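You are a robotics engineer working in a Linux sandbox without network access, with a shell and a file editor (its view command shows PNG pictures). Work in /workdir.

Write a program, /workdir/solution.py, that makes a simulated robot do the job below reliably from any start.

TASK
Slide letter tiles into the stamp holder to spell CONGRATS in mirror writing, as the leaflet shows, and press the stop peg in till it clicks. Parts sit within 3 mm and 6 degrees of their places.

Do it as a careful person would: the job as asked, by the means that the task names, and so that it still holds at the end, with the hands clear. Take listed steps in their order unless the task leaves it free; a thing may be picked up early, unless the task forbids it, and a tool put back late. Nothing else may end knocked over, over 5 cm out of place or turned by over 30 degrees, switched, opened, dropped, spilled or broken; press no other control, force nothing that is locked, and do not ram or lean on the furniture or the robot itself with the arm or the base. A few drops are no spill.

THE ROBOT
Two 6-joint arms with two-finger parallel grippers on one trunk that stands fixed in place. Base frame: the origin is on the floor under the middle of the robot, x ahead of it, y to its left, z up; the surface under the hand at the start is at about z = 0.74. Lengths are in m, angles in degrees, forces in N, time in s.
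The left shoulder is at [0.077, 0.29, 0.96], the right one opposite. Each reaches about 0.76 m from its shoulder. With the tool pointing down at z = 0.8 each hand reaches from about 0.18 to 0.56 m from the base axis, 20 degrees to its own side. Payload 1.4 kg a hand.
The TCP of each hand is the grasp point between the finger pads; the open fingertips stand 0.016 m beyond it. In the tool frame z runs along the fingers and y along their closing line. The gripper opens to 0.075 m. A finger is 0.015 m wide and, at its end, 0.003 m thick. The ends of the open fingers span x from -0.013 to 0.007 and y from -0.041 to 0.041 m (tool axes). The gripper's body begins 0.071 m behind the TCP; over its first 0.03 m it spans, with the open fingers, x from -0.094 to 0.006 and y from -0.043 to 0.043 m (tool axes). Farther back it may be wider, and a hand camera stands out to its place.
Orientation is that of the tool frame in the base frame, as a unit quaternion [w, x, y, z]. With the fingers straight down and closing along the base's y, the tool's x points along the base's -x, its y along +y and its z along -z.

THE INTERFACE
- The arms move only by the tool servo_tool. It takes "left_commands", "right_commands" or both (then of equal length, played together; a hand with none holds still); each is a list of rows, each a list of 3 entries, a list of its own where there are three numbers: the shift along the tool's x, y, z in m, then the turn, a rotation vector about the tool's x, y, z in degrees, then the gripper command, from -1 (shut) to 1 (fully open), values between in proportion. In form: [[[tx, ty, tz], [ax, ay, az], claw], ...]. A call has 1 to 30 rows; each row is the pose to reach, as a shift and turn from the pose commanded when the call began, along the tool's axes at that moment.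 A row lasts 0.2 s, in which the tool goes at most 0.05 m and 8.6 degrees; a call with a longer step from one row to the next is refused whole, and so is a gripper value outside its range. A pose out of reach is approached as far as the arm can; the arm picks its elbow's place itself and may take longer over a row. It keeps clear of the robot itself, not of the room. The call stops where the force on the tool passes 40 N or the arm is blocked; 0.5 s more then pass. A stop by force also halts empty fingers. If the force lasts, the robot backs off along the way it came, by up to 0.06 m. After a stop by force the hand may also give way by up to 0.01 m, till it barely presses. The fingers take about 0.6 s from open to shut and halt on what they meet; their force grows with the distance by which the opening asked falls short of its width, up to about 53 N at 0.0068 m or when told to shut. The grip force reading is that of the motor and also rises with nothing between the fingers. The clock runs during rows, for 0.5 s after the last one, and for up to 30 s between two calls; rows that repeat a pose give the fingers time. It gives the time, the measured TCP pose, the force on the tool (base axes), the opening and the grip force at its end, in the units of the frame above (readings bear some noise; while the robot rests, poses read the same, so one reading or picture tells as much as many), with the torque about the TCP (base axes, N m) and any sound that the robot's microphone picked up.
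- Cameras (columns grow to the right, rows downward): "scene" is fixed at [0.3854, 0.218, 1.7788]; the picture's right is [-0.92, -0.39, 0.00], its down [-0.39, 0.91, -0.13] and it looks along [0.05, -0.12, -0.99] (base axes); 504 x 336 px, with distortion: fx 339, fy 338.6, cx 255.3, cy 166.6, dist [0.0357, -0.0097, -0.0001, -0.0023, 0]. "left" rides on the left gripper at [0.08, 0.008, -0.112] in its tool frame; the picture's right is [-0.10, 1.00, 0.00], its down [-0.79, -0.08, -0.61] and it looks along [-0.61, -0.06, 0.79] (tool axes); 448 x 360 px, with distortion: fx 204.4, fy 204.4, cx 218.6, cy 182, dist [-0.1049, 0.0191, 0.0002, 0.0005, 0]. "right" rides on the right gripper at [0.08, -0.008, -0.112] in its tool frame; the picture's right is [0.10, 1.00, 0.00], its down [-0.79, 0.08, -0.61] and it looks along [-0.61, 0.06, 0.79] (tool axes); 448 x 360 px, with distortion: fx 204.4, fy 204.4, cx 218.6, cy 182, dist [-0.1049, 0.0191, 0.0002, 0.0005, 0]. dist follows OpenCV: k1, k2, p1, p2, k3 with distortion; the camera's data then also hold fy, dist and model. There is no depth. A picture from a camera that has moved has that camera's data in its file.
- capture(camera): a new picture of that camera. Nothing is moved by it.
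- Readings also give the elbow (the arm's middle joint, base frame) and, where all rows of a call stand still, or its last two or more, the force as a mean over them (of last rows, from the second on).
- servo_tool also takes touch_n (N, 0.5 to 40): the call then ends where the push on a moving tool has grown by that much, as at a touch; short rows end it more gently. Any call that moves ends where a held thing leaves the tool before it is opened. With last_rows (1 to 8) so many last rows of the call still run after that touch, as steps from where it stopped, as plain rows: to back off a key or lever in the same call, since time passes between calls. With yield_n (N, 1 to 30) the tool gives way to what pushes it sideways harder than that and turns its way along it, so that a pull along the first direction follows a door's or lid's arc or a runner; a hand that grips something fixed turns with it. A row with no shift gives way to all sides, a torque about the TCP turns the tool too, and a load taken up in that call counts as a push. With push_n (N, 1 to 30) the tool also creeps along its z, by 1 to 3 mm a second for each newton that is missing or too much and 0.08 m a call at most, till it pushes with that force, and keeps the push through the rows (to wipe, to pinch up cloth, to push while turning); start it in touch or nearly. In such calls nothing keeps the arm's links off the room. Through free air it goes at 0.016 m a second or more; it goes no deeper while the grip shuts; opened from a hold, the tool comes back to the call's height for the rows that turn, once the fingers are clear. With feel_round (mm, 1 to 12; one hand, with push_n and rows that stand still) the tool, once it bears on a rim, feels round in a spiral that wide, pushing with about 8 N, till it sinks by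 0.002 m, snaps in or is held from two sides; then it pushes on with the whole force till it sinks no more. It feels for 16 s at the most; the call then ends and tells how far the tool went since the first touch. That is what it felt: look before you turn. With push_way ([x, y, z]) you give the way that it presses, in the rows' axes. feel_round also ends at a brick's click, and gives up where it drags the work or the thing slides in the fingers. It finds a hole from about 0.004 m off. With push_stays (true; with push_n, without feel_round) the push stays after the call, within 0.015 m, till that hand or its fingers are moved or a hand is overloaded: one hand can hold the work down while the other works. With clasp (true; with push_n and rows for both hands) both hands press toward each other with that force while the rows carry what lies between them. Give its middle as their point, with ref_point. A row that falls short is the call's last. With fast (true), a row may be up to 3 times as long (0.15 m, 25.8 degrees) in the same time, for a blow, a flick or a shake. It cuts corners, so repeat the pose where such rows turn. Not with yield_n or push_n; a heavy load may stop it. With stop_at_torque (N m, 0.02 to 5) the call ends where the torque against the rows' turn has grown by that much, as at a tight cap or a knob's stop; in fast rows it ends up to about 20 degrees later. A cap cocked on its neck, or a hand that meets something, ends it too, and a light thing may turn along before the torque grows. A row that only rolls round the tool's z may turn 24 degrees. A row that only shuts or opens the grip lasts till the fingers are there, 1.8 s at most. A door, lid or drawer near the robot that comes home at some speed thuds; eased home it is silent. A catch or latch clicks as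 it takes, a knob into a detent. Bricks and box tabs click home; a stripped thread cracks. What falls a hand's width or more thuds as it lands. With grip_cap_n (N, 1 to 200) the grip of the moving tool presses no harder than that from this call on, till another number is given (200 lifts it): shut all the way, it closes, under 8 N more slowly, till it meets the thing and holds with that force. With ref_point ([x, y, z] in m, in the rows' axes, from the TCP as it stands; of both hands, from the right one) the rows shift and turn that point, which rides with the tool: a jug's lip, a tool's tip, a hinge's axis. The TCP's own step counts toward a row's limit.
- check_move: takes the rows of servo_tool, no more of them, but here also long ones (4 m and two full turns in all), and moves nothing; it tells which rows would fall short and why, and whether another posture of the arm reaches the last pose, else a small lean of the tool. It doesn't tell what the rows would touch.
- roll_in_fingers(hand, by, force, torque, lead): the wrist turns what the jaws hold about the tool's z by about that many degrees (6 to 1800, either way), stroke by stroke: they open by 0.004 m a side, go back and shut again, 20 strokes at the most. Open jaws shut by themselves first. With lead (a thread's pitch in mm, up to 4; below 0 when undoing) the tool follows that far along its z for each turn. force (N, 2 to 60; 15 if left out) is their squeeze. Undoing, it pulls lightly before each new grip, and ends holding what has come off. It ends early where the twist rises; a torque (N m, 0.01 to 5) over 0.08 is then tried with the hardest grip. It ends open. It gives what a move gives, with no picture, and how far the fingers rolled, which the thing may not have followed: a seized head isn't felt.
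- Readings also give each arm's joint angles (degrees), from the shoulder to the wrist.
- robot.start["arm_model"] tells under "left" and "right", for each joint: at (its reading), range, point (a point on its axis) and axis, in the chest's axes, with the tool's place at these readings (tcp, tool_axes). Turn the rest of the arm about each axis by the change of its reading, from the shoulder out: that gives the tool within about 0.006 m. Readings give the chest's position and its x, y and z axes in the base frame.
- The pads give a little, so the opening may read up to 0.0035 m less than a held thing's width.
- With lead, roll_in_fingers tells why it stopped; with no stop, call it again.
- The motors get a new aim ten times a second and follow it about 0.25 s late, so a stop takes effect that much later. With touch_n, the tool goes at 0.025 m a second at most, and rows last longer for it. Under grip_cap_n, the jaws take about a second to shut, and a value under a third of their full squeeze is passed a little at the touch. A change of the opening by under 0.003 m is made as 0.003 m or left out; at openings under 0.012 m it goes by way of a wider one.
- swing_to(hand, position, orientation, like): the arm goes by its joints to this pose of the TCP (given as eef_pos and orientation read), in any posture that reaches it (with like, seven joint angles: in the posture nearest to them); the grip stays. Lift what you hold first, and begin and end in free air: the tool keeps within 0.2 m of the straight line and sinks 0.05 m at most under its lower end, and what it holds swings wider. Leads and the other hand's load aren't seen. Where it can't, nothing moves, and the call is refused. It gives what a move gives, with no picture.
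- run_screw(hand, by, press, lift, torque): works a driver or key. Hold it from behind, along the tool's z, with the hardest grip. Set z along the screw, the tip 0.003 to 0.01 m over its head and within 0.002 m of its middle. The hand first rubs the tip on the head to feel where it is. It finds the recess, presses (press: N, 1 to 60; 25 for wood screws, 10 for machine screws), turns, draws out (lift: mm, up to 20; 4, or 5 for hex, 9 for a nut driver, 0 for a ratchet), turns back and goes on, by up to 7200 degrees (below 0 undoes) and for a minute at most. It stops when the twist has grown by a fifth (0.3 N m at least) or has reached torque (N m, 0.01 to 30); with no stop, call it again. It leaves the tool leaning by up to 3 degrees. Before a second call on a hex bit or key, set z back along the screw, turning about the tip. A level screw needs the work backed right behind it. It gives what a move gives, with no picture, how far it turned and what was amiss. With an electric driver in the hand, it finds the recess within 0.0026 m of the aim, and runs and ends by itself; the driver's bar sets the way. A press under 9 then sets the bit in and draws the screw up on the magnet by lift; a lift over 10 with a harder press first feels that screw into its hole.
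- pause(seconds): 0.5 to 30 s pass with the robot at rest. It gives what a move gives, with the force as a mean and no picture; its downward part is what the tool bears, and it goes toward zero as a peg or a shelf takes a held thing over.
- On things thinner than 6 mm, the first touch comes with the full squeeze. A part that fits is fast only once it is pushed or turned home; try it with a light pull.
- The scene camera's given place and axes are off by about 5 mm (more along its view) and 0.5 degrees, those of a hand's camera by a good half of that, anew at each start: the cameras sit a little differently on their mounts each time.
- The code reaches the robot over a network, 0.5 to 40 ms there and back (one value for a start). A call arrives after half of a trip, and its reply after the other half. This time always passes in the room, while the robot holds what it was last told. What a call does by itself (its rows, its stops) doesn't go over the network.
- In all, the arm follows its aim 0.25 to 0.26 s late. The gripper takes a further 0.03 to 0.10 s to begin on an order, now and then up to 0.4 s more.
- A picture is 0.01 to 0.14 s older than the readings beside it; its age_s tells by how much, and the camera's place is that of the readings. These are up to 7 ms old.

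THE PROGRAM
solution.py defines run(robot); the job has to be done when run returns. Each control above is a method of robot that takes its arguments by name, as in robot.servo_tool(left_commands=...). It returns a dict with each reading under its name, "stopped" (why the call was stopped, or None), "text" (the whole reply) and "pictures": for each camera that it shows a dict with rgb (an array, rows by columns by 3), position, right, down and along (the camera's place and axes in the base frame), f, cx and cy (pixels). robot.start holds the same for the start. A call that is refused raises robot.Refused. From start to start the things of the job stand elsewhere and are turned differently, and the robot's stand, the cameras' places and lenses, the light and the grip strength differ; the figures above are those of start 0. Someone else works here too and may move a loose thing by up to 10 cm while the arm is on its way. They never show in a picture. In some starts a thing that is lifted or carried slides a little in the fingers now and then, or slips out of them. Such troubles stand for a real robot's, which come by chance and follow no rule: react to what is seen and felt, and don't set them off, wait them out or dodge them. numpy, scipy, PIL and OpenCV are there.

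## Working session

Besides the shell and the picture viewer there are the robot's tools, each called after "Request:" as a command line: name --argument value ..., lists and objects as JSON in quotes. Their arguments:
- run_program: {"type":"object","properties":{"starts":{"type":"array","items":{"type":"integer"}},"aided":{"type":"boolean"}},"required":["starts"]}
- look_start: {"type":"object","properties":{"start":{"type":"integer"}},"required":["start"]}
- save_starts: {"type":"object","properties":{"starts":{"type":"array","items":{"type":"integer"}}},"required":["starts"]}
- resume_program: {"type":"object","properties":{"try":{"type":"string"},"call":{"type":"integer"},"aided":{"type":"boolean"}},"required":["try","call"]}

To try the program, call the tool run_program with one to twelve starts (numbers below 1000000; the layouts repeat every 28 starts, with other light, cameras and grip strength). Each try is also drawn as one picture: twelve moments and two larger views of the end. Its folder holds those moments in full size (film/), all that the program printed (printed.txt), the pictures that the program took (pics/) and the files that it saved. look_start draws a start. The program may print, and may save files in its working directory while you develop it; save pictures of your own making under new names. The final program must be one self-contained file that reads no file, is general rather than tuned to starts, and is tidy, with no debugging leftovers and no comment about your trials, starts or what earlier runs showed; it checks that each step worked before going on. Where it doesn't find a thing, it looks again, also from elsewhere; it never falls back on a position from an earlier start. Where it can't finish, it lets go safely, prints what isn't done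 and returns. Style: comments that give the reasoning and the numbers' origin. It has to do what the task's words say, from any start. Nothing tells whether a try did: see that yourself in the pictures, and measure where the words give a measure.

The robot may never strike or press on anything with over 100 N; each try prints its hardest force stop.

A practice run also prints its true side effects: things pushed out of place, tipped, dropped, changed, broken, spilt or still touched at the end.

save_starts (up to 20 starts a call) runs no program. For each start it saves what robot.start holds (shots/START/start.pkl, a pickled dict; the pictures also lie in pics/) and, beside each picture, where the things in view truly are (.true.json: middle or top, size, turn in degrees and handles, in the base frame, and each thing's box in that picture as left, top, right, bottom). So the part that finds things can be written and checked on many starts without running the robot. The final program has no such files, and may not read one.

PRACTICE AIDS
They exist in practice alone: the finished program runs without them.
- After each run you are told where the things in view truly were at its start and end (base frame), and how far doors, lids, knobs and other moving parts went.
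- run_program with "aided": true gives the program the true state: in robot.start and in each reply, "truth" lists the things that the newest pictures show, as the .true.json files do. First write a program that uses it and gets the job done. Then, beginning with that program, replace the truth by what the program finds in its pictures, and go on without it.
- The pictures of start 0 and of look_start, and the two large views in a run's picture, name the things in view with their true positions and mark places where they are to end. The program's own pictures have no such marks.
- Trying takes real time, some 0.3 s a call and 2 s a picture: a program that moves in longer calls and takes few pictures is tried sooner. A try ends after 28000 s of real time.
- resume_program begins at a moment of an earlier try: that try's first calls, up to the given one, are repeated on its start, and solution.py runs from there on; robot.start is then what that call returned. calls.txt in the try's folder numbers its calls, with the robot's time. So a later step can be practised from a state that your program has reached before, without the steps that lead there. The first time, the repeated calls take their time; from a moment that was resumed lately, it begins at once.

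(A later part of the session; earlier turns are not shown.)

```bash
cd /workdir; ls; ls dev; wc -l dev/parts/*.py; cat dev/mk.sh; cat dev/sm.sh; cat dev/pg.sh
```

```text
dev
pics
runs
shots
solution.py
start0
__pycache__
build.py
cal1.py
cal2.py
cal3.py
cal4.py
crop.py
data.py
ed.py
fit_006_start8.pkl
fit_007_start0.pkl
fit_007_start24.pkl
fit_007_start27.pkl
fit_007_start5.pkl
fit_009_start8.pkl
full.py
glyph.pkl
glyph.py
grip.py
hold1.py
kdata.pkl
kin.py
lay.py
lay2.py
lay3.py
lg.py
m.png
m1.png
main.py
mk.sh
mont.py
nudges.pkl
ov.py
ov0.png
ov16.png
parts
parts_017
parts_019
parts_020
parts_022
pb.py
pegseq.pkl
pg.sh
res.pkl
resume.py
show.py
sm.sh
st1.py
st2.py
st3.py
st_022_start12_peg_take.pkl
st_022_start18_C_take.pkl
st_022_start18_peg_take.pkl
st_022_start22_peg_take.pkl
st_022_start7_peg_take.pkl
st_022_start8_peg_take.pkl
sv.py
t1.py
t10.py
t11.py
t12.py
t13.py
t14.py
t15.py
t16.py
t17.py
t18.py
t19.py
t2.py
t20.py
t21.py
t22.py
t23.py
t24.py
t25.py
t26.py
t27.py
t28.py
t29.py
t3.py
t30.py
t31.py
t32.py
t33.py
t34.py
t35.py
t36.py
t37.py
t38.py
t39.py
t4.py
t5.py
t6.py
t7.py
t8.py
t9.py
vis.py
wrap.py
  158 dev/parts/a_geom.py
  164 dev/parts/b_shapes.py
  157 dev/parts/c_picture.py
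  402 dev/parts/d_world.py
  353 dev/parts/e_plan.py
  107 dev/parts/f_arm.py
  483 dev/parts/g_job.py
 1824 total
#!/bin/sh
cd /workdir; python dev/build.py; cat dev/main.py dev/wrap.py > solution.py; python -c "import ast;ast.parse(open('solution.py').read())" && python -c "import solution" 
#!/bin/sh
# summary of runs: troubles with the snap before each
for r in /workdir/runs/$1*; do echo "#### ${r##*/} $(grep '^==' $r/trace.txt | sed "s/== //; s/ at call.*//; s/[][']//g" | awk '{k=substr($1,1,2); if($2!=p&&$2!=""){printf " %s:",$2;p=$2}; if(k=="ta")k="t"; if($1=="seat")k="s"; if(k=="sl")k="p"; if($1=="draw")k="H"; printf "%s,", k}' | cut -c1-330)"; grep -v '^==' $r/trace.txt | awk '/^!!/{print substr(prev,1,140) " <<" substr($0,11,40)} /^  call/{if(c++<4)print substr($0,1,150)} /Error|^cpu|^end|Refused/{if(!/^!!/)print substr($0,1,150)} /^ *[0-9]/{prev=$0; sub(/ F \[.*/,"",prev); gsub(/  +/," ",prev)}' | awk '{if(n++<16||/^cpu|^end/)print}' | sed 's/ is not where it should be/ ?/; s/ of its place//'; done
#!/bin/sh
# peg lines of a run, short
sed -n "/== seat \['peg/,\$p" /workdir/runs/$1/trace.txt | grep -v "stops so far: .'\]$" | head -${2:-20} | sed 's/ strain.*//; s/share //; s/  */ /g; s/ peg / /' | cut -c1-130
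```

```bash
cd /workdir; cat dev/parts/g_job.py
```

```text
# -------------------------------------------------------------------------- the job

# Views for the left hand (x, y, z, yaw, tilt, lean); the right one's mirror them. They keep
# high and near the robot, and turn the wrist every way, which brings out the arm's errors.
SURVEY = [(270, 190, 160, 0, -5, 0), (330, 170, 130, 70, 5, -15), (400, 130, 125, -5, 18, 0),
          (400, 60, 115, 60, 0, -22), (410, -10, 115, -115, 0, 22), (310, 80, 110, -30, -20, 0),
          (290, -30, 150, -75, 5, 5), (400, -50, 150, -30, 15, -15)]
SUBSETS = [list(some) for n in range(1, 5) for some in itertools.combinations(range(6), n)]
LEAST_STEP = np.array([0.15, 0.45, 0.45, 0.45, 0.45, 0.45])  # of a joint that breaks loose


class Job:
    def __init__(self, robot):
        self.robot, self.world = robot, World(robot.start)
        self.plan = Planner(self.world)
        self.arms = {hand: Arm(robot, hand) for hand in SIDE}
        self.pictures, self.done, self.lost, self.taken_from = [], set(), {}, {}
        self.holder_lost, self.upset, self.jammed = True, False, None
        self.home, self.draws = None, 0

    # ---- moving

    def tool(self, arm):
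        return self.world.tool(arm.hand, arm.q, arm.aim)

    def glide(self, arm, tool, step=10):
        arm.follow(self.plan.line(arm.hand, arm.q, tool, step))

    def rise(self, arm, height=28):
        self.glide(arm, raised(self.tool(arm), height))

    def travel(self, arm, tool):
        arm.follow(self.plan.route(arm.hand, arm.q, tool, max(arm.width, arm.opening)))

    def fold(self, arm, q):
        """Go straight by the joints; only for ways high above the table."""
        arm.follow(np.linspace(arm.q, q, int(np.abs(q - arm.q).max() / 5) + 3)[1:])

    def park(self, arm):
        """Fold an arm up over its own foot, out of the other's way."""
        if not arm.parked:
            q = np.array([10.0 * SIDE[arm.hand], -15, 85, 80, 0, 0])
            if self.plan.wall:
                self.travel(arm, self.world.tool(arm.hand, q))
            else:
                self.fold(arm, q)
            arm.swing(q)
            arm.parked = True

    def use(self, hand):
        self.park(self.arms["left" if hand == "right" else "right"])
        return self.arms[hand]

    def settle(self, arm, goal, point, tolerance):
        """Nudge a frame that rides on the tool to the goal; tells whether it was there already.

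        The joints stick and slip, so only those few are moved that help the most.
        """
        for nudges in range(8):
            miss = twist(inv(self.tool(arm) @ point) @ goal) / tolerance
            if np.abs(miss).max() < 1:
                break
            moves = jacobian(arm.hand, arm.q, point) / np.reshape(tolerance, (6, 1))
            steps = np.zeros((len(SUBSETS), 6))
            for step, some in zip(steps, SUBSETS):
                best = np.linalg.lstsq(moves[:, some], miss, rcond=None)[0]
                step[some] = np.sign(best) * np.maximum(np.abs(best), LEAST_STEP[some])
            scatter = (steps != 0) @ (LEAST_STEP / 3 * norm(moves.T)) ** 2
            arm.nudge(steps[np.argmin(norm(miss - steps @ moves.T) ** 2 + scatter)])
        return nudges == 0

    def flex(self, arm, point, force):
        """How far each joint's command must run ahead to exert a force (N) at a point of the tool."""
        moves = self.tool(arm)[:3, :3] @ jacobian(arm.hand, arm.q, frame(point))[:3]
        return np.degrees(force @ moves) / 1000 / STIFFNESS

    # ---- looking

    def snap(self, arm):
        arm.rest()
        reply = self.robot.capture(camera=arm.hand)
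        arm.listen(reply)
        self.pictures.append(Picture(reply["pictures"][arm.hand], arm.hand, arm.q, arm.aim, arm.width))
        return self.world.update(self.pictures[-1])

    def confirm(self, arm, *names):
        """Take a picture, and make sure that it shows these things where they should be."""
        shares = self.snap(arm)
        for name in names:
            if shares.get(name, 0) < SEEN:
                if name == "holder":
                    self.holder_lost = True
                elif self.world.carrier(name) != arm.hand:
                    self.lose(name, self.world.pose(name))
                raise Trouble(f"{name} is not where it should be")

    def lose(self, name, pose):
        self.plan.vacated.append(pose[:3, 3])
        self.lost[name] = len(self.pictures), pose[None, :2, 3]
        del self.world.places[name]

    def survey(self):
        """Look the table over with both hands, and find the holder and the wall."""
        world, plan, first = self.world, self.plan, len(self.pictures)
        if "holder" in world.places:
            believed = world.pose("holder")
            world.shake("holder", 60, 20)
        for hand, s in SIDE.items():
            arm = self.use(hand)
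            arm.opening = 0
            self.park(arm)
            for view in SURVEY:  # after a failure, the views are varied
                view = view + min(plan.doubt, 1) * plan.random.uniform(-1, 1, 6) * (25, 25, 0, 15, 0, 0)
                x, y, z, yaw, tilt, lean = view * (1, s, 1, s, 1, s)
                self.fold(arm, backward(hand, hanging((x, y, z), yaw, tilt, lean), LOW[2]))
                self.snap(arm)
        pictures = self.pictures[first:]
        self.holder_lost = world.find_holder(pictures) < SEEN
        for picture in pictures:
            world.update(picture)
        plan.wall = world.find_wall(pictures, [*plan.ground(), (60, 380), (60, -380)])
        if self.holder_lost:
            raise Trouble("the holder was not found")
        if self.home is None or norm((world.pose("holder") - believed)[:3, 3]) > 20:
            self.home, self.draws = world.pose("holder"), 2

    def search(self, name):
        """Look, view by view, at what has not been seen well since the thing went missing."""
        world, plan = self.world, self.plan
        since, around = self.lost.get(name, (0, plan.ground()))
        spots = combinations(range(135, 790, 30), range(-495, 500, 30), [10]).T
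        weights = np.exp(-norm(spots[:, None, :2] - around).min(1) / 100)
        for _ in range(10):
            for p in self.pictures[since:]:
                weights *= 1 - plan.sight(p, world.tool(p.hand, p.q, p.aim)[None], spots)[0]
            since = len(self.pictures)
            last = {picture.hand: picture for picture in self.pictures}
            _, hand, tool = max((plan.view(p, spots, weights) for p in last.values()), key=lambda view: view[0])
            arm = self.use(hand)
            self.travel(arm, tool)
            self.snap(arm)
            if not world.carrier(name) and world.find_in_holder(self.pictures[-1], name) < SEEN:
                del world.places[name]
            if world.carrier(name):
                return self.confirm(arm, name)
        self.lost[name] = since, plan.ground()
        raise Trouble(f"{name} was not found")

    # ---- handling

    def approach(self, arm, name, hold, back, point, opening):
        """Bring the hand to a pose on a thing, from a pose farther back; both in its frame.

        The hand is aimed by this point of the thing. False if the thing has been moved.
        """
        world, plan = self.world, self.plan
        pose, point = world.pose(name), frame(point)
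        blind = plan.blind(arm.hand, pose @ np.array([hold, back]), name).any()
        self.travel(arm, plan.overlook(arm.hand, arm.q, name) if blind else pose @ back)
        self.confirm(arm, name)
        now = world.pose(name) @ hold
        if (norm((now - pose @ hold)[:3, 3]) > 15
                or np.isinf(plan.cost(arm.hand, now[None], min(opening, NARROW), [name], 0))):
            return False
        if opening != arm.opening:
            arm.grip(opening)
        if blind:
            self.travel(arm, world.pose(name) @ back)
        rider = inv(hold) @ point
        self.settle(arm, world.pose(name) @ back @ rider, rider, (3, 3, 8, 3, 3, 4))
        self.glide(arm, world.pose(name) @ hold, 5)
        for _ in range(3):
            self.confirm(arm, *([] if blind else [name]))
            if self.settle(arm, world.pose(name) @ point, rider, (2, 2, 1.5, 2, 2, 3)):
                break
        return True

    def clasp(self, arm, name, hold, opening):
        """Bring the open hand down round a thing and shut it; False if the thing has been moved."""
        arm.opening = opening
        if not self.approach(arm, name, hold, raised(hold, 30), (*hold[:2, 3], 0), opening):
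            return False
        arm.grip(0)
        return True

    def draw(self, goal):
        """Draw the holder along the table by its flanks."""
        world, (hand, hold) = self.world, self.plan.haul(goal)
        arm = self.use(hand)
        if not self.clasp(arm, "holder", hold, FULL_WIDTH) or abs(arm.width - 2 * FLANK) > 6:
            raise Trouble("the fingers missed the holder")
        # The pull grows till it slides, at about 14 N. A slight lift keeps the hand from
        # bearing down on it, which would only add to the friction.
        pose, force = world.pose("holder"), 6
        hold, way = inv(pose) @ self.tool(arm), unit((goal - pose)[:3, 3])
        left = (goal - pose)[:3, 3] @ way
        while left > 5 and force < 28:
            q = world.joints(hand, frame(-way * max(left - 10, 0)) @ goal @ hold)
            arm.bear(q, self.flex(arm, TIP * Z, force * way + 3 * Z))
            pose = self.tool(arm) @ inv(hold)
            before, left = left, (goal - pose)[:3, 3] @ way
            force += 2 * (left > before - 4)
        arm.relax()
        arm.grip(FULL_WIDTH)
        self.plan.vacated.extend(apply(world.pose("holder"), HOLDER.corners))
        world.put("holder", frame((*pose[:2, 3], 0), heading(pose) * Z), flat(4, 2))
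        self.rise(arm, 35)
        self.confirm(arm, "holder")

    def make_handy(self):
        """If the holder stands too far off or too near the wall, draw it to a better place."""
        self.draws -= 1
        goal = self.plan.handier()
        if goal is not None:
            self.draw(goal)
        self.draws = 0

    def restore(self):
        """Bring the holder back, since nothing may end over 50 mm from where it stood."""
        way = (self.home - self.world.pose("holder"))[:3, 3]
        if norm(way) < 40:
            return self.done.add("holder")
        for short in (0, 15, 30):
            goal = frame(-short * unit(way)) @ self.home
            if self.plan.haul(goal):
                return self.draw(goal)
        raise Trouble("the holder cannot be put back")

    def take(self, name):
        """Pick a thing up; a tile that no grip can reach is dragged nearer instead."""
        world, plan = self.world, self.plan
        choice = plan.grip(name)
        if not choice and name == "peg":
            raise Trouble("no grip can bring the peg to its hole")
        if not choice:
            return self.drag(name)
        arm, hold = self.use(choice[0]), choice[1]
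        roomy = plan.clearance((world.pose(name) @ hold)[None], WIDE + 8, skip=[name])[0] > 3
        if not self.clasp(arm, name, hold, WIDE if roomy else NARROW):
            return None
        pose = world.pose(name)
        if not 17 < arm.width < 26:
            self.lose(name, pose)
            raise Trouble(f"the fingers missed {name}")
        if name == "peg":  # being round, it counts as square to the jaws
            pose = pose @ turn(Z, heading(inv(pose) @ self.tool(arm) @ turn(Y, 180)))
        plan.vacated.append(pose[:3, 3])
        if world.carrier(name) == "room":
            self.taken_from[name] = pose
        # The jaws centre it and square it up, about all but their closing line.
        local = inv(self.tool(arm)) @ pose
        local[1, 3] = 0
        local = local @ frame(rotation=np.degrees(np.cross(local[1, :3], np.round(local[1, :3]))))
        blind = plan.blind(arm.hand, self.tool(arm)[None], name)[0]
        world.put(name, local, np.full(6, 0.4), arm.hand)
        world.shake(name, 3 if blind else 1, 0.5)
        self.rise(arm)
        if not blind:
            self.confirm(arm, name)

    def drag(self, name):
        """Drag a tile by its top. Pressed a little behind its middle, it does not tip."""
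        world, way = self.world, self.plan.way_in(name)
        spot = world.pose(name)[:3, 3] + LETTER_Z * Z - 4 * unit(way)
        hand, tool = self.plan.poise(name, spot, way)
        arm, back = self.use(hand), inv(world.pose(name))
        arm.opening = WIDE  # shut fingers would hide it
        hover = back @ raised(tool, 6)
        if self.approach(arm, name, hover, back @ tool @ BACK, apply(back, spot[None])[0], 0):
            tool = raised(world.pose(name) @ hover, -6)
            q = world.joints(hand, tool)
            stroke = np.vstack([[q] * 8, self.plan.line(hand, q, frame(way) @ tool, 6)])
            # Under 4 N, the joints' friction could lift the fingers off it.
            arm.follow(stroke + self.flex(arm, TIP * Z, 2 * unit(way) - 4 * Z))
            self.rise(arm, 40)
            self.lose(name, frame(way) @ world.pose(name))
            arm.grip(WIDE)
            self.snap(arm)

    def put_down(self, arm, name, pose):
        """Lower a held thing onto a pose in the room, and leave it there."""
        world = self.world
        self.glide(arm, raised(pose, -3) @ inv(world.local(name)), 5)
        now = world.pose(name, self.tool(arm))
        arm.grip(NARROW)
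        world.put(name, frame((*now[:2, 3], pose[2, 3]), heading(now) * Z), flat(2, 2))
        self.rise(arm)

    def stand_down(self, arm, name):
        """Stand a held tile where the next grip can seat it."""
        pose = self.plan.stopover(arm.hand, name)
        self.travel(arm, raised(pose, 25) @ inv(self.world.local(name)))
        self.confirm(arm, name)
        if self.plan.room_at(pose[None, :3, 3], [name])[0] > 26:  # nothing has turned up there
            self.put_down(arm, name, pose)
            self.confirm(arm, name)

    def seat(self, name):
        """Bring a held thing over its seat and put it in."""
        world, arm = self.world, self.use(self.world.carrier(name))
        costs = self.plan.seating(arm.hand, name, inv(world.local(name))[None], 0)
        if np.isinf(costs).all():  # not with this grip
            return self.put_back(arm, name) if name == "peg" else self.stand_down(arm, name)
        seat = self.plan.seats(name)[costs.argmin()]

        def goal(z, x=0):
            return world.pose("holder") @ frame((x, 0, z)) @ seat

        def tool(z, x=0):
            return goal(z, x) @ inv(world.local(name))

        # It is lined up 4 mm above the hole's rim, or the bay's walls. The knob passes
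        # the last tile by under 2 mm, so it comes down a little farther off.
        above, aside, tolerance = ((PIN + 4, 4, (0.8, 0.8, 2, 1.5, 1.5, 10)) if name == "peg"
                                   else (8, 0, (2, 0.7, 2, 1.5, 1.5, 1.5)))
        self.travel(arm, tool(above + 22, aside))
        self.confirm(arm, "holder", name)
        for _ in range(3):
            self.glide(arm, tool(above, aside), 6)
            for _ in range(4):
                self.confirm(arm, "holder", name)
                if self.settle(arm, goal(above), world.local(name), tolerance):
                    break
            arm.clicked = False  # only a click from now on counts
            self.glide(arm, tool(PIN - 5 if name == "peg" else -2), 3)
            x, y, z = self.felt(arm, name)
            if name == "peg":
                if np.hypot(x - HOLE, y) < 2.5 and self.press(arm, name):
                    return self.let_go(arm, name, seat, (0.2, 0.2, 1, 0, 0, 0))
                if self.felt(arm, name)[2] > FLOOR - 3:  # the pin has missed, and stands on the floor
                    world.touch(name, arm.hand, arm.q, arm.aim, FLOOR)
            elif z > WALL_TOP - 1.5:
                world.touch(name, arm.hand, arm.q, arm.aim, WALL_TOP)
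            elif x < END - 2 and abs(y) < 3.5:
                pose = frame((x - SET_X) * X) @ seat
                return self.let_go(arm, name, pose, (1.5, 0.7, 0, 0, 0, 2))
        raise Trouble(f"{name} did not go into its seat")

    def felt(self, arm, name):
        """Look at a held thing that has touched the holder; gives its place there."""
        self.world.shake(name, 0.5, 0.5)
        self.world.shake("holder", 0.3, 0.2)
        self.confirm(arm, "holder", name)
        return (inv(self.world.pose("holder")) @ self.world.pose(name, self.tool(arm)))[:3, 3]

    def let_go(self, arm, name, pose, spread):
        """Leave a thing at a pose in the holder."""
        arm.grip(NARROW)
        self.world.put(name, pose, spread, "holder")
        self.rise(arm)
        self.confirm(arm, name)

    def press(self, arm, name):
        """Press the held peg down, ever harder, till it clicks; tells whether it did."""
        q, flex = arm.q, self.flex(arm, self.world.local(name)[:3, 3], -Z)
        with contextlib.suppress(Trouble):  # at some 30 N the robot may call the arm blocked
            for force in range(6, 37, 3):
                arm.bear(q, force * flex)
                if arm.clicked:
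                    break
        arm.relax()
        return arm.clicked

    def slide(self, name):
        """Push a tile along the slot, up against the stop or the tile before it."""
        world = self.world
        hand, pusher = self.plan.push(name)
        arm = self.use(hand)

        def goal(x, z=0):
            return world.pose("holder") @ frame((x, 0, FLOOR + z))

        arm.opening = WIDE
        self.travel(arm, goal(world.local(name)[0, 3] + RUN_UP, 30) @ pusher)
        self.confirm(arm, "holder", name)
        arm.grip(0)
        x = world.local(name)[0, 3] + RUN_UP
        self.glide(arm, goal(x, 16) @ pusher, 6)
        self.settle(arm, goal(x, 16), inv(pusher), (3, 2.5, 4, 4, 4, 5))
        self.glide(arm, goal(x) @ pusher, 6)
        # The soft arm turns 25 mm into about 10 N, too little to shift the holder if
        # the tile jams; 18 mm past its place press it home.
        before = np.inf
        while x < before - 3:
            self.glide(arm, goal(max(x - 25, PLACES[name] - 18)) @ pusher, 8)
            before, x = x, (inv(world.pose("holder")) @ self.tool(arm) @ inv(pusher))[0, 3]
        world.put(name, frame((max(x, PLACES[name]), 0, FLOOR)), (3, 0.5, 0, 0, 0, 1), "holder")
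        world.shake("holder", 1, 0.5)
        self.glide(arm, goal(x + 6) @ pusher, 6)
        self.rise(arm, 35)
        arm.opening = WIDE
        self.travel(arm, self.plan.overlook(hand, arm.q, name))
        self.confirm(arm, "holder")
        world.find_in_holder(self.pictures[-1], name)
        self.confirm(arm, name)
        x = world.local(name)[0, 3]
        if x > LIP_END + HALF - 2:  # not yet under the lips, so it can be lifted out
            self.jammed = name
        if x > PLACES[name] + min(1.5 + self.plan.doubt, 3):
            raise Trouble(f"{name} stopped short of its place")
        # From now on its letter helps to place the holder.
        world.put(name, frame((PLACES[name], 0, FLOOR)), (0.5, 0.5, 0, 0, 0, 0.5), "holder")
        self.done.add(name)

    def recover(self):
        """Lift the working hand clear, and find out whether it still holds its thing."""
        self.upset = False
        for arm in self.arms.values():
            if arm.parked:
                continue
            arm.rest()
            name = self.world.held(arm.hand)
            if name and not (arm.opening == 0 and 15 < arm.width < 34):
                self.lose(name, self.world.pose(name, self.tool(arm)))
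            elif name:
                self.world.shake(name, 4, 10)
            if not self.world.held(arm.hand) and arm.opening == 0 and arm.width > 5:
                arm.grip(min(arm.width + 16, FULL_WIDTH))
            self.rise(arm, np.clip(85 - self.tool(arm)[2, 3], 0, 45))
            arm.swing(arm.q)
            self.snap(arm)

    def put_back(self, arm, name):
        """Take a held thing back to where it stood."""
        self.travel(arm, raised(self.taken_from[name], 25) @ inv(self.world.local(name)))
        self.put_down(arm, name, self.taken_from[name])

    # ---- the order of things

    def advance(self, name):
        """Take the next step towards having a thing in its place."""
        carrier = self.world.carrier(name)
        if self.upset:
            self.recover()
        elif self.holder_lost:
            self.survey()
        elif name == "holder":
            self.restore()
        elif carrier in SIDE:
            self.seat(name)
        elif self.draws:
            self.make_handy()
        elif carrier is None:
            self.search(name)
        elif carrier == "holder" and name == "peg" and any(arm.clicked for arm in self.arms.values()):
            self.done.add(name)
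        elif carrier == "room" or name in ("peg", self.jammed):
            self.jammed = None
            self.take(name)
        else:
            self.slide(name)

    def finish(self, name):
        """Work on a thing till it is in its place, or till eight steps have failed."""
        self.plan.doubt = 0
        for _ in range(40):
            try:
                self.advance(name)
            except Trouble as trouble:
                print(trouble)
                self.plan.doubt, self.upset = self.plan.doubt + 0.5, True
            if name in self.done or self.plan.doubt >= 4:
                break
        return name in self.done

    def run(self):
        parts = [*WORD, "peg", "holder"]
        if not all(self.finish(name) for name in parts):
            print("Not done:", ", ".join(name for name in parts if name not in self.done))
        if self.upset:
            with contextlib.suppress(Trouble):
                self.recover()
        for hand in SIDE:
            with contextlib.suppress(Trouble):
                if self.world.held(hand):
                    self.put_back(self.use(hand), self.world.held(hand))
        for arm in self.arms.values():
            with contextlib.suppress(Trouble):
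                self.park(arm)


def run(robot):
    Job(robot).run()
```

```bash
cd /workdir; cat dev/parts/f_arm.py; cat dev/wrap.py; sh dev/pg.sh 027_start7 24; sh dev/pg.sh 026_start12 14
```

```text
# --------------------------------------------------------------------------- motion

STIFFNESS = np.array([1.4, 1.4, 1.4, 0.5, 0.175, 0.175])  # N m per degree of command


class Arm:
    """Drives one arm by its joints, making up for their friction."""

    def __init__(self, robot, hand):
        self.robot, self.hand, self.clicked = robot, hand, False
        self.note(robot.start)
        self.aim, self.opening, self.parked = self.q, FULL_WIDTH, False
        self.extra = np.zeros(6)

    def note(self, reply):
        self.reply, self.q = reply, read_joints(self.hand, reply)
        self.width = 1000 * reply[self.hand + "_grip_width"]
        self.listen(reply)

    def listen(self, reply):
        self.clicked |= any(sound in str(reply.get("heard")) for sound in ("click", "snap"))

    def rest(self):
        """Wait till the arm has stopped swinging; stretched out, it may take seconds."""
        for _ in range(10):
            before = self.q
            self.note(self.robot.pause(seconds=0.5))
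            if np.abs(self.q - before).max() < 0.15:
                break

    def swing(self, q):
        """Go to these joint angles. Unlike rows, this does not build on the last command."""
        tool, s = forward(self.hand, q), -SIDE[self.hand]
        with contextlib.suppress(self.robot.Refused):  # then the arm stays as it is
            self.note(self.robot.swing_to(
                hand=self.hand, position=((tool[:3, 3] + TABLE) / 1000).tolist(),
                orientation=np.roll(Rotation.from_matrix(tool[:3, :3]).as_quat(), 1).tolist(),
                like=np.array([s * q[0], q[1], 0, q[2], q[3], s * q[4] + 90, s * q[5]]).tolist()))
            self.aim = q

    def send(self, aims):
        """Command these joint angles, a row each, or more where a step is too long for one."""
        rows = [self.aim]
        for aim in np.clip(aims, LOW - 3, HIGH + 3):
            step = twist(inv(forward(self.hand, rows[-1])) @ forward(self.hand, aim))
            count = int(max(norm(step[:3]) / 40, norm(step[3:]) / 7.5)) + 1
            rows.extend(np.linspace(rows[-1], aim, count + 1)[1:])
        claw = 2 * self.opening / FULL_WIDTH - 1
        for first in range(1, len(rows), 30):
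            some = np.array(rows[first:first + 30])
            steps = twist(inv(forward(self.hand, self.aim)) @ forward(self.hand, some))
            commands = [[(step[:3] / 1000).tolist(), step[3:].tolist(), claw] for step in steps]
            try:
                self.note(self.robot.servo_tool(**{self.hand + "_commands": commands}))
            except self.robot.Refused as refusal:
                raise Trouble(str(refusal)) from None
            self.aim, self.parked = some[-1], False
            if self.reply["stopped"]:
                self.aim = self.q
                raise Trouble(self.reply["stopped"])
            if "out of reach" in self.reply["text"]:
                self.swing(self.q)  # so that the command is known again
                if norm((forward(self.hand, some[-1]) - forward(self.hand, self.q))[:3, 3]) > 25:
                    raise Trouble(f"the {self.hand} hand fell short")
                return self.send(np.reshape(rows[first + 30:], (-1, 6)))

    def lead(self, q, way):
        """How far ahead a joint's command must be as it moves this way (-1 to 1).

        The shoulder's friction grows with its load; it and the elbow also sag a little.
        """
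        lag = np.array([0.36, 0.41, 0.95, 0.8, 0.75, 0.82]) + 0.11 * load(q) * (0, 1, 0, 0, 0, 0)
        return way * lag - (0, 0.25, 0.15, 0, 0, 0)

    def follow(self, path):
        """Move through these joint angles and come to rest.

        Stretched out, the arm swings with a period of about four rows; taking the mean
        over as many leaves it still.
        """
        path = np.vstack([[self.q] * 3, path, [path[-1]] * 3])
        path = np.lib.stride_tricks.sliding_window_view(path, 4, 0).mean(-1)
        way = np.clip(np.diff(path, axis=0, prepend=self.q[None]) / 0.02, -1, 1)
        aims = path + self.lead(path, way)
        self.send(np.vstack([aims, aims[-1]]))

    def nudge(self, step):
        """Move some joints a little; the others stay. Each learns from its shortfall."""
        way, before = np.sign(step), self.q
        loose = self.q + self.lead(self.q, way) + way * self.extra
        self.send(np.where(way, loose + np.outer((0.25, 0.5, 0.75, 1, 1), step), self.aim))
        self.extra = np.clip(self.extra + way * (before + step - self.q) / 2, -0.7, 0.7)

    def bear(self, q, flex):
        """Strain against something that holds the joints at q."""
        aim = q + flex + self.lead(q, np.clip(flex, -1, 1))
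        self.send([*np.linspace(self.aim, aim, 4)[1:], aim])

    def relax(self):
        """Take the strain out of the joints."""
        self.send([*np.linspace(self.aim, self.q, 6)[1:], self.q])

    def grip(self, opening):
        self.opening = opening
        self.send([self.aim] * 2)



# ======== development wrapper: logs everything, never steers
import pickle as _pk, copy as _cp, time as _tm, traceback as _tb, sys as _sys
np.set_printoptions(suppress=True, precision=1, linewidth=200)
_LOG = []; _OUT = open('trace.txt', 'w')
def _say(*a): print(*a, file=_OUT, flush=True)
def _truths(tr):
    T = {}
    for t in tr or ():
        n = t['name']; n = n[7].upper() if 'tile' in n else {'stamp holder': 'holder', 'teal stop peg': 'peg'}.get(n, n)
        if n: T[n] = (np.array(t['centre']) * 1e3 - TABLE, t.get('yaw', 0), t.get('tilt', 0), t.get('foot_top_z', [0])[0] * 1e3 - 740)
    return T
class _Robot:
    def __init__(s, r): s.r = r; s.start = r.start; s.Refused = r.Refused; s.n = 0; s.T = {}; s.T0 = {}; s.data = None
    def __getattr__(s, k):
        def f(**kw):
            s.n += 1; r = getattr(s.r, k)(**kw)
            if k == 'capture': s.T.update(_truths(r.get('truth'))); s.T0 = {**s.T, **s.T0}; s.data = r['pictures'][kw['camera']]
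            else:
                extra = [l for l in r['text'].split('\n') if not l.startswith(('time', 'left_', 'right_', 'chest', 'head pan', 'left joints', 'right joints', 'stops so far'))]
                if extra: _say('  call', s.n, k, extra)
                _LOG.append(dict(n=s.n, kind=k, reply={a: b for a, b in r.items() if a not in ('pictures', 'truth')}, kw=kw))
            return r
        return f
_snap = Job.snap
def _snap2(s, arm):
    W = s.world; before = _cp.deepcopy(W.__dict__ | {'lines': None, 'tried': None}); before['cov'] = before['cov'].astype(np.float32)
    out = _snap(s, arm); R = s.robot; f = _sys._getframe(1)
    while f.f_code.co_name in ('confirm', 'felt'): f = f.f_back
    name = f.f_locals.get('name')
    _LOG.append(dict(n=R.n, kind='snap', before=before, data=R.data, hand=arm.hand, q=arm.q, aim=arm.aim, width=arm.width, T=dict(R.T), where=f.f_code.co_name, name=name))
    msg = f'{R.n:4d} {f.f_code.co_name} {arm.hand[0]} {name or ""} w{arm.width:.1f} '
    if name in W.places and 'holder' in W.places and W.carrier(name) in ('room', 'holder', arm.hand):
        P = W.pose(name, s.tool(arm))
        msg += f'share {out.get(name, -1):.2f} h {out.get("holder", -1):.2f} '
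        msg += f'inhand {twist(inv(s.tool(arm)) @ P)[:3]} ' if f.f_code.co_name == 'take' else f'est {twist(inv(W.pose("holder")) @ P)} '
        if name in R.T and 'holder' in R.T:
            h, t = R.T['holder'], R.T[name]
            msg += f'true {apply(turn(Z, -h[1]), (t[0] - h[0])[None])[0][:2]} z{t[3]:.0f} yaw{(t[1] - h[1] + 180) % 360 - 180:.0f} tilt{t[2]:.0f}'
    if f.f_code.co_name != 'survey': _say(msg, 'F', np.array(arm.reply[arm.hand + '_contact_force']), 'strain', arm.aim - arm.q)
    return out
Job.snap = _snap2
_sv = Job.survey
def _sv2(s):
    _say('== survey [] at call', s.robot.n); _sv(s); L = s.world.lines; b = max(L, key=lambda l: l[0])
    _say('   wall', round(b[0], 1), b[1] * 100, b[2], 'second', round(max(l[0] for l in L if l[1] @ b[1] < .9), 1), 'holder', np.sort(s.world.tried)[-3:] * 100, 'missing', set(SOLIDS) - set(s.world.places))
Job.survey = _sv2
def _step(k):
    g = getattr(Job, k)
    def f(s, *a, **kw):
        _say(f'== {k} {[x for x in a if isinstance(x, str)]} at call {s.robot.n}')
        try: return g(s, *a, **kw)
        except Trouble as e: _say('!! trouble', e) if not getattr(e, 'said', 0) else 0; e.said = 1; raise
    setattr(Job, k, f)
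for _k in ('take', 'seat', 'slide', 'stand_down', 'drag', 'recover', 'search', 'draw', 'press', 'put_back'):
    if hasattr(Job, _k): _step(_k)
_run = run
def run(robot):
    t0 = _tm.process_time(); R = _Robot(robot)
    try: _run(R)
    except Exception: _say(_tb.format_exc()); print(_tb.format_exc()[-600:])
    _say('end', {n: (R.T[n][0] - t[0]).round().tolist() for n, t in R.T0.items() if n not in (*WORD, 'peg') and norm(R.T[n][0] - t[0]) > 2})
    _say('cpu', round(_tm.process_time() - t0), 'calls', R.n)
    _pk.dump(dict(log=_LOG, start={k: v for k, v in robot.start.items()}), open('log.pkl', 'wb'))
== seat ['peg'] at call 791
 795 seat l w20.4 1.00 h 0.91 est [90.3 -3. 40.1 -0.1 0.1 -0.3] true [89.6 -1.8] z41 yaw-125 tilt0 F [ 1. -0.3 2.1]
 798 seat l w20.4 0.93 h 0.87 est [90.1 -2.8 18.8 0. 0.3 -0.1] true [90.4 -1.3] z19 yaw-125 tilt0 F [-0.9 -0.5 1.7]
 805 seat l w20.4 1.00 h 0.89 est [88.3 -0.3 19.6 -0.3 0.4 0.4] true [88. 0.7] z20 yaw-125 tilt1 F [ 8.3 -3. -1.4]
 811 seat l w20.4 0.92 h 0.91 est [87.6 -0.2 18.8 -0.2 0.5 4. ] true [88. 0.7] z19 yaw-121 tilt1 F [ 6.6 -1.7 -0.6]
 814 seat l w20.4 1.00 h 0.85 est [86.3 -0.1 11.6 0.1 0. 0.2] true [86.6 1.1] z12 yaw-124 tilt1 F [-2.2 1.4 5.9]
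== press ['peg'] at call 814
 call 819 servo_tool ['heard: snap']
 824 let_go l w38.2 0.00 h 0.89 est [87.1 0. 6. 0. 0. 0. ] true [86.6 1.1] z6 yaw-124 tilt1 F [-1.2 1.7 -2.8]
!! trouble is not where it should be
== recover [] at call 824
 829 recover l w38.2 F [ 0.7 -0.3 0. ]
== search ['peg'] at call 829
 832 search l w38.2 F [ 2.5 -0.4 0.4]
 834 search l w38.2 1.00 h 0.90 est [87.1 -0. 5.6 0. 0. -0. ] true [86.6 1.1] z6 yaw-124 tilt1 F [ 3.3 -1.2 -0.3]
== draw [] at call 834
 837 approach l holder w75.0 0.78 h 0.78 est [ 0. 0. 0. 0. 0. -0.] true [0. 0.] z0 yaw0 tilt0 F [-0.4 0.3 0. ]
 841 approach l holder w75.0 0.84 h 0.84 est [0. 0. 0. 0. 0. 0.] true [0. 0.] z0 yaw0 tilt0 F [0.4 0.4 2.2]
 845 approach l holder w75.0 0.93 h 0.93 est [ 0. 0. 0. 0. 0. -0.] true [0. 0.] z0 yaw0 tilt0 F [ 1. -0.6 2.1]
 860 draw l w74.8 F [-0.7 -0.1 -1.9]
end {'holder': [61.0, -34.0, 0.0]}
cpu 7 calls 863
== seat ['peg'] at call 512
 515 seat r w20.5 0.91 h 0.96 est [ 90.5 0.6 40.8 -0.3 -0. 179. ] true [89. 1.] z41 yaw-12 tilt0 F [0.8 0.7 1.6]
 519 seat r w20.5 0.86 h 0.94 est [ 92.2 1.7 17.8 0.4 -0.1 -180. ] true [91.8 1.6] z18 yaw-11 tilt0 F [ 0.4 -0.3 1.9]
 525 seat r w20.5 0.83 h 0.97 est [ 86.9 -0.2 18.3 -1.7 -0.9 -176.6] true [86.3 0.3] z18 yaw-7 tilt1 F [ 1.7 0.8 -0.9]
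 528 seat r w20.5 0.86 h 1.00 est [ 87.7 0. 13.2 0.2 0.1 -179.7] true [87.1 -0.2] z13 yaw-11 tilt1 F [-2.8 -2.6 2.6]
== press ['peg'] at call 528
 call 536 servo_tool ['heard: snap']
 541 let_go r w37.5 1.00 h 0.98 est [ 87.1 0.1 5.4 0. 0. 180. ] true [87.7 0.6] z6 yaw-11 tilt0 F [-0.4 -1.3 -2. ]
end {}
cpu 12 calls 544
```

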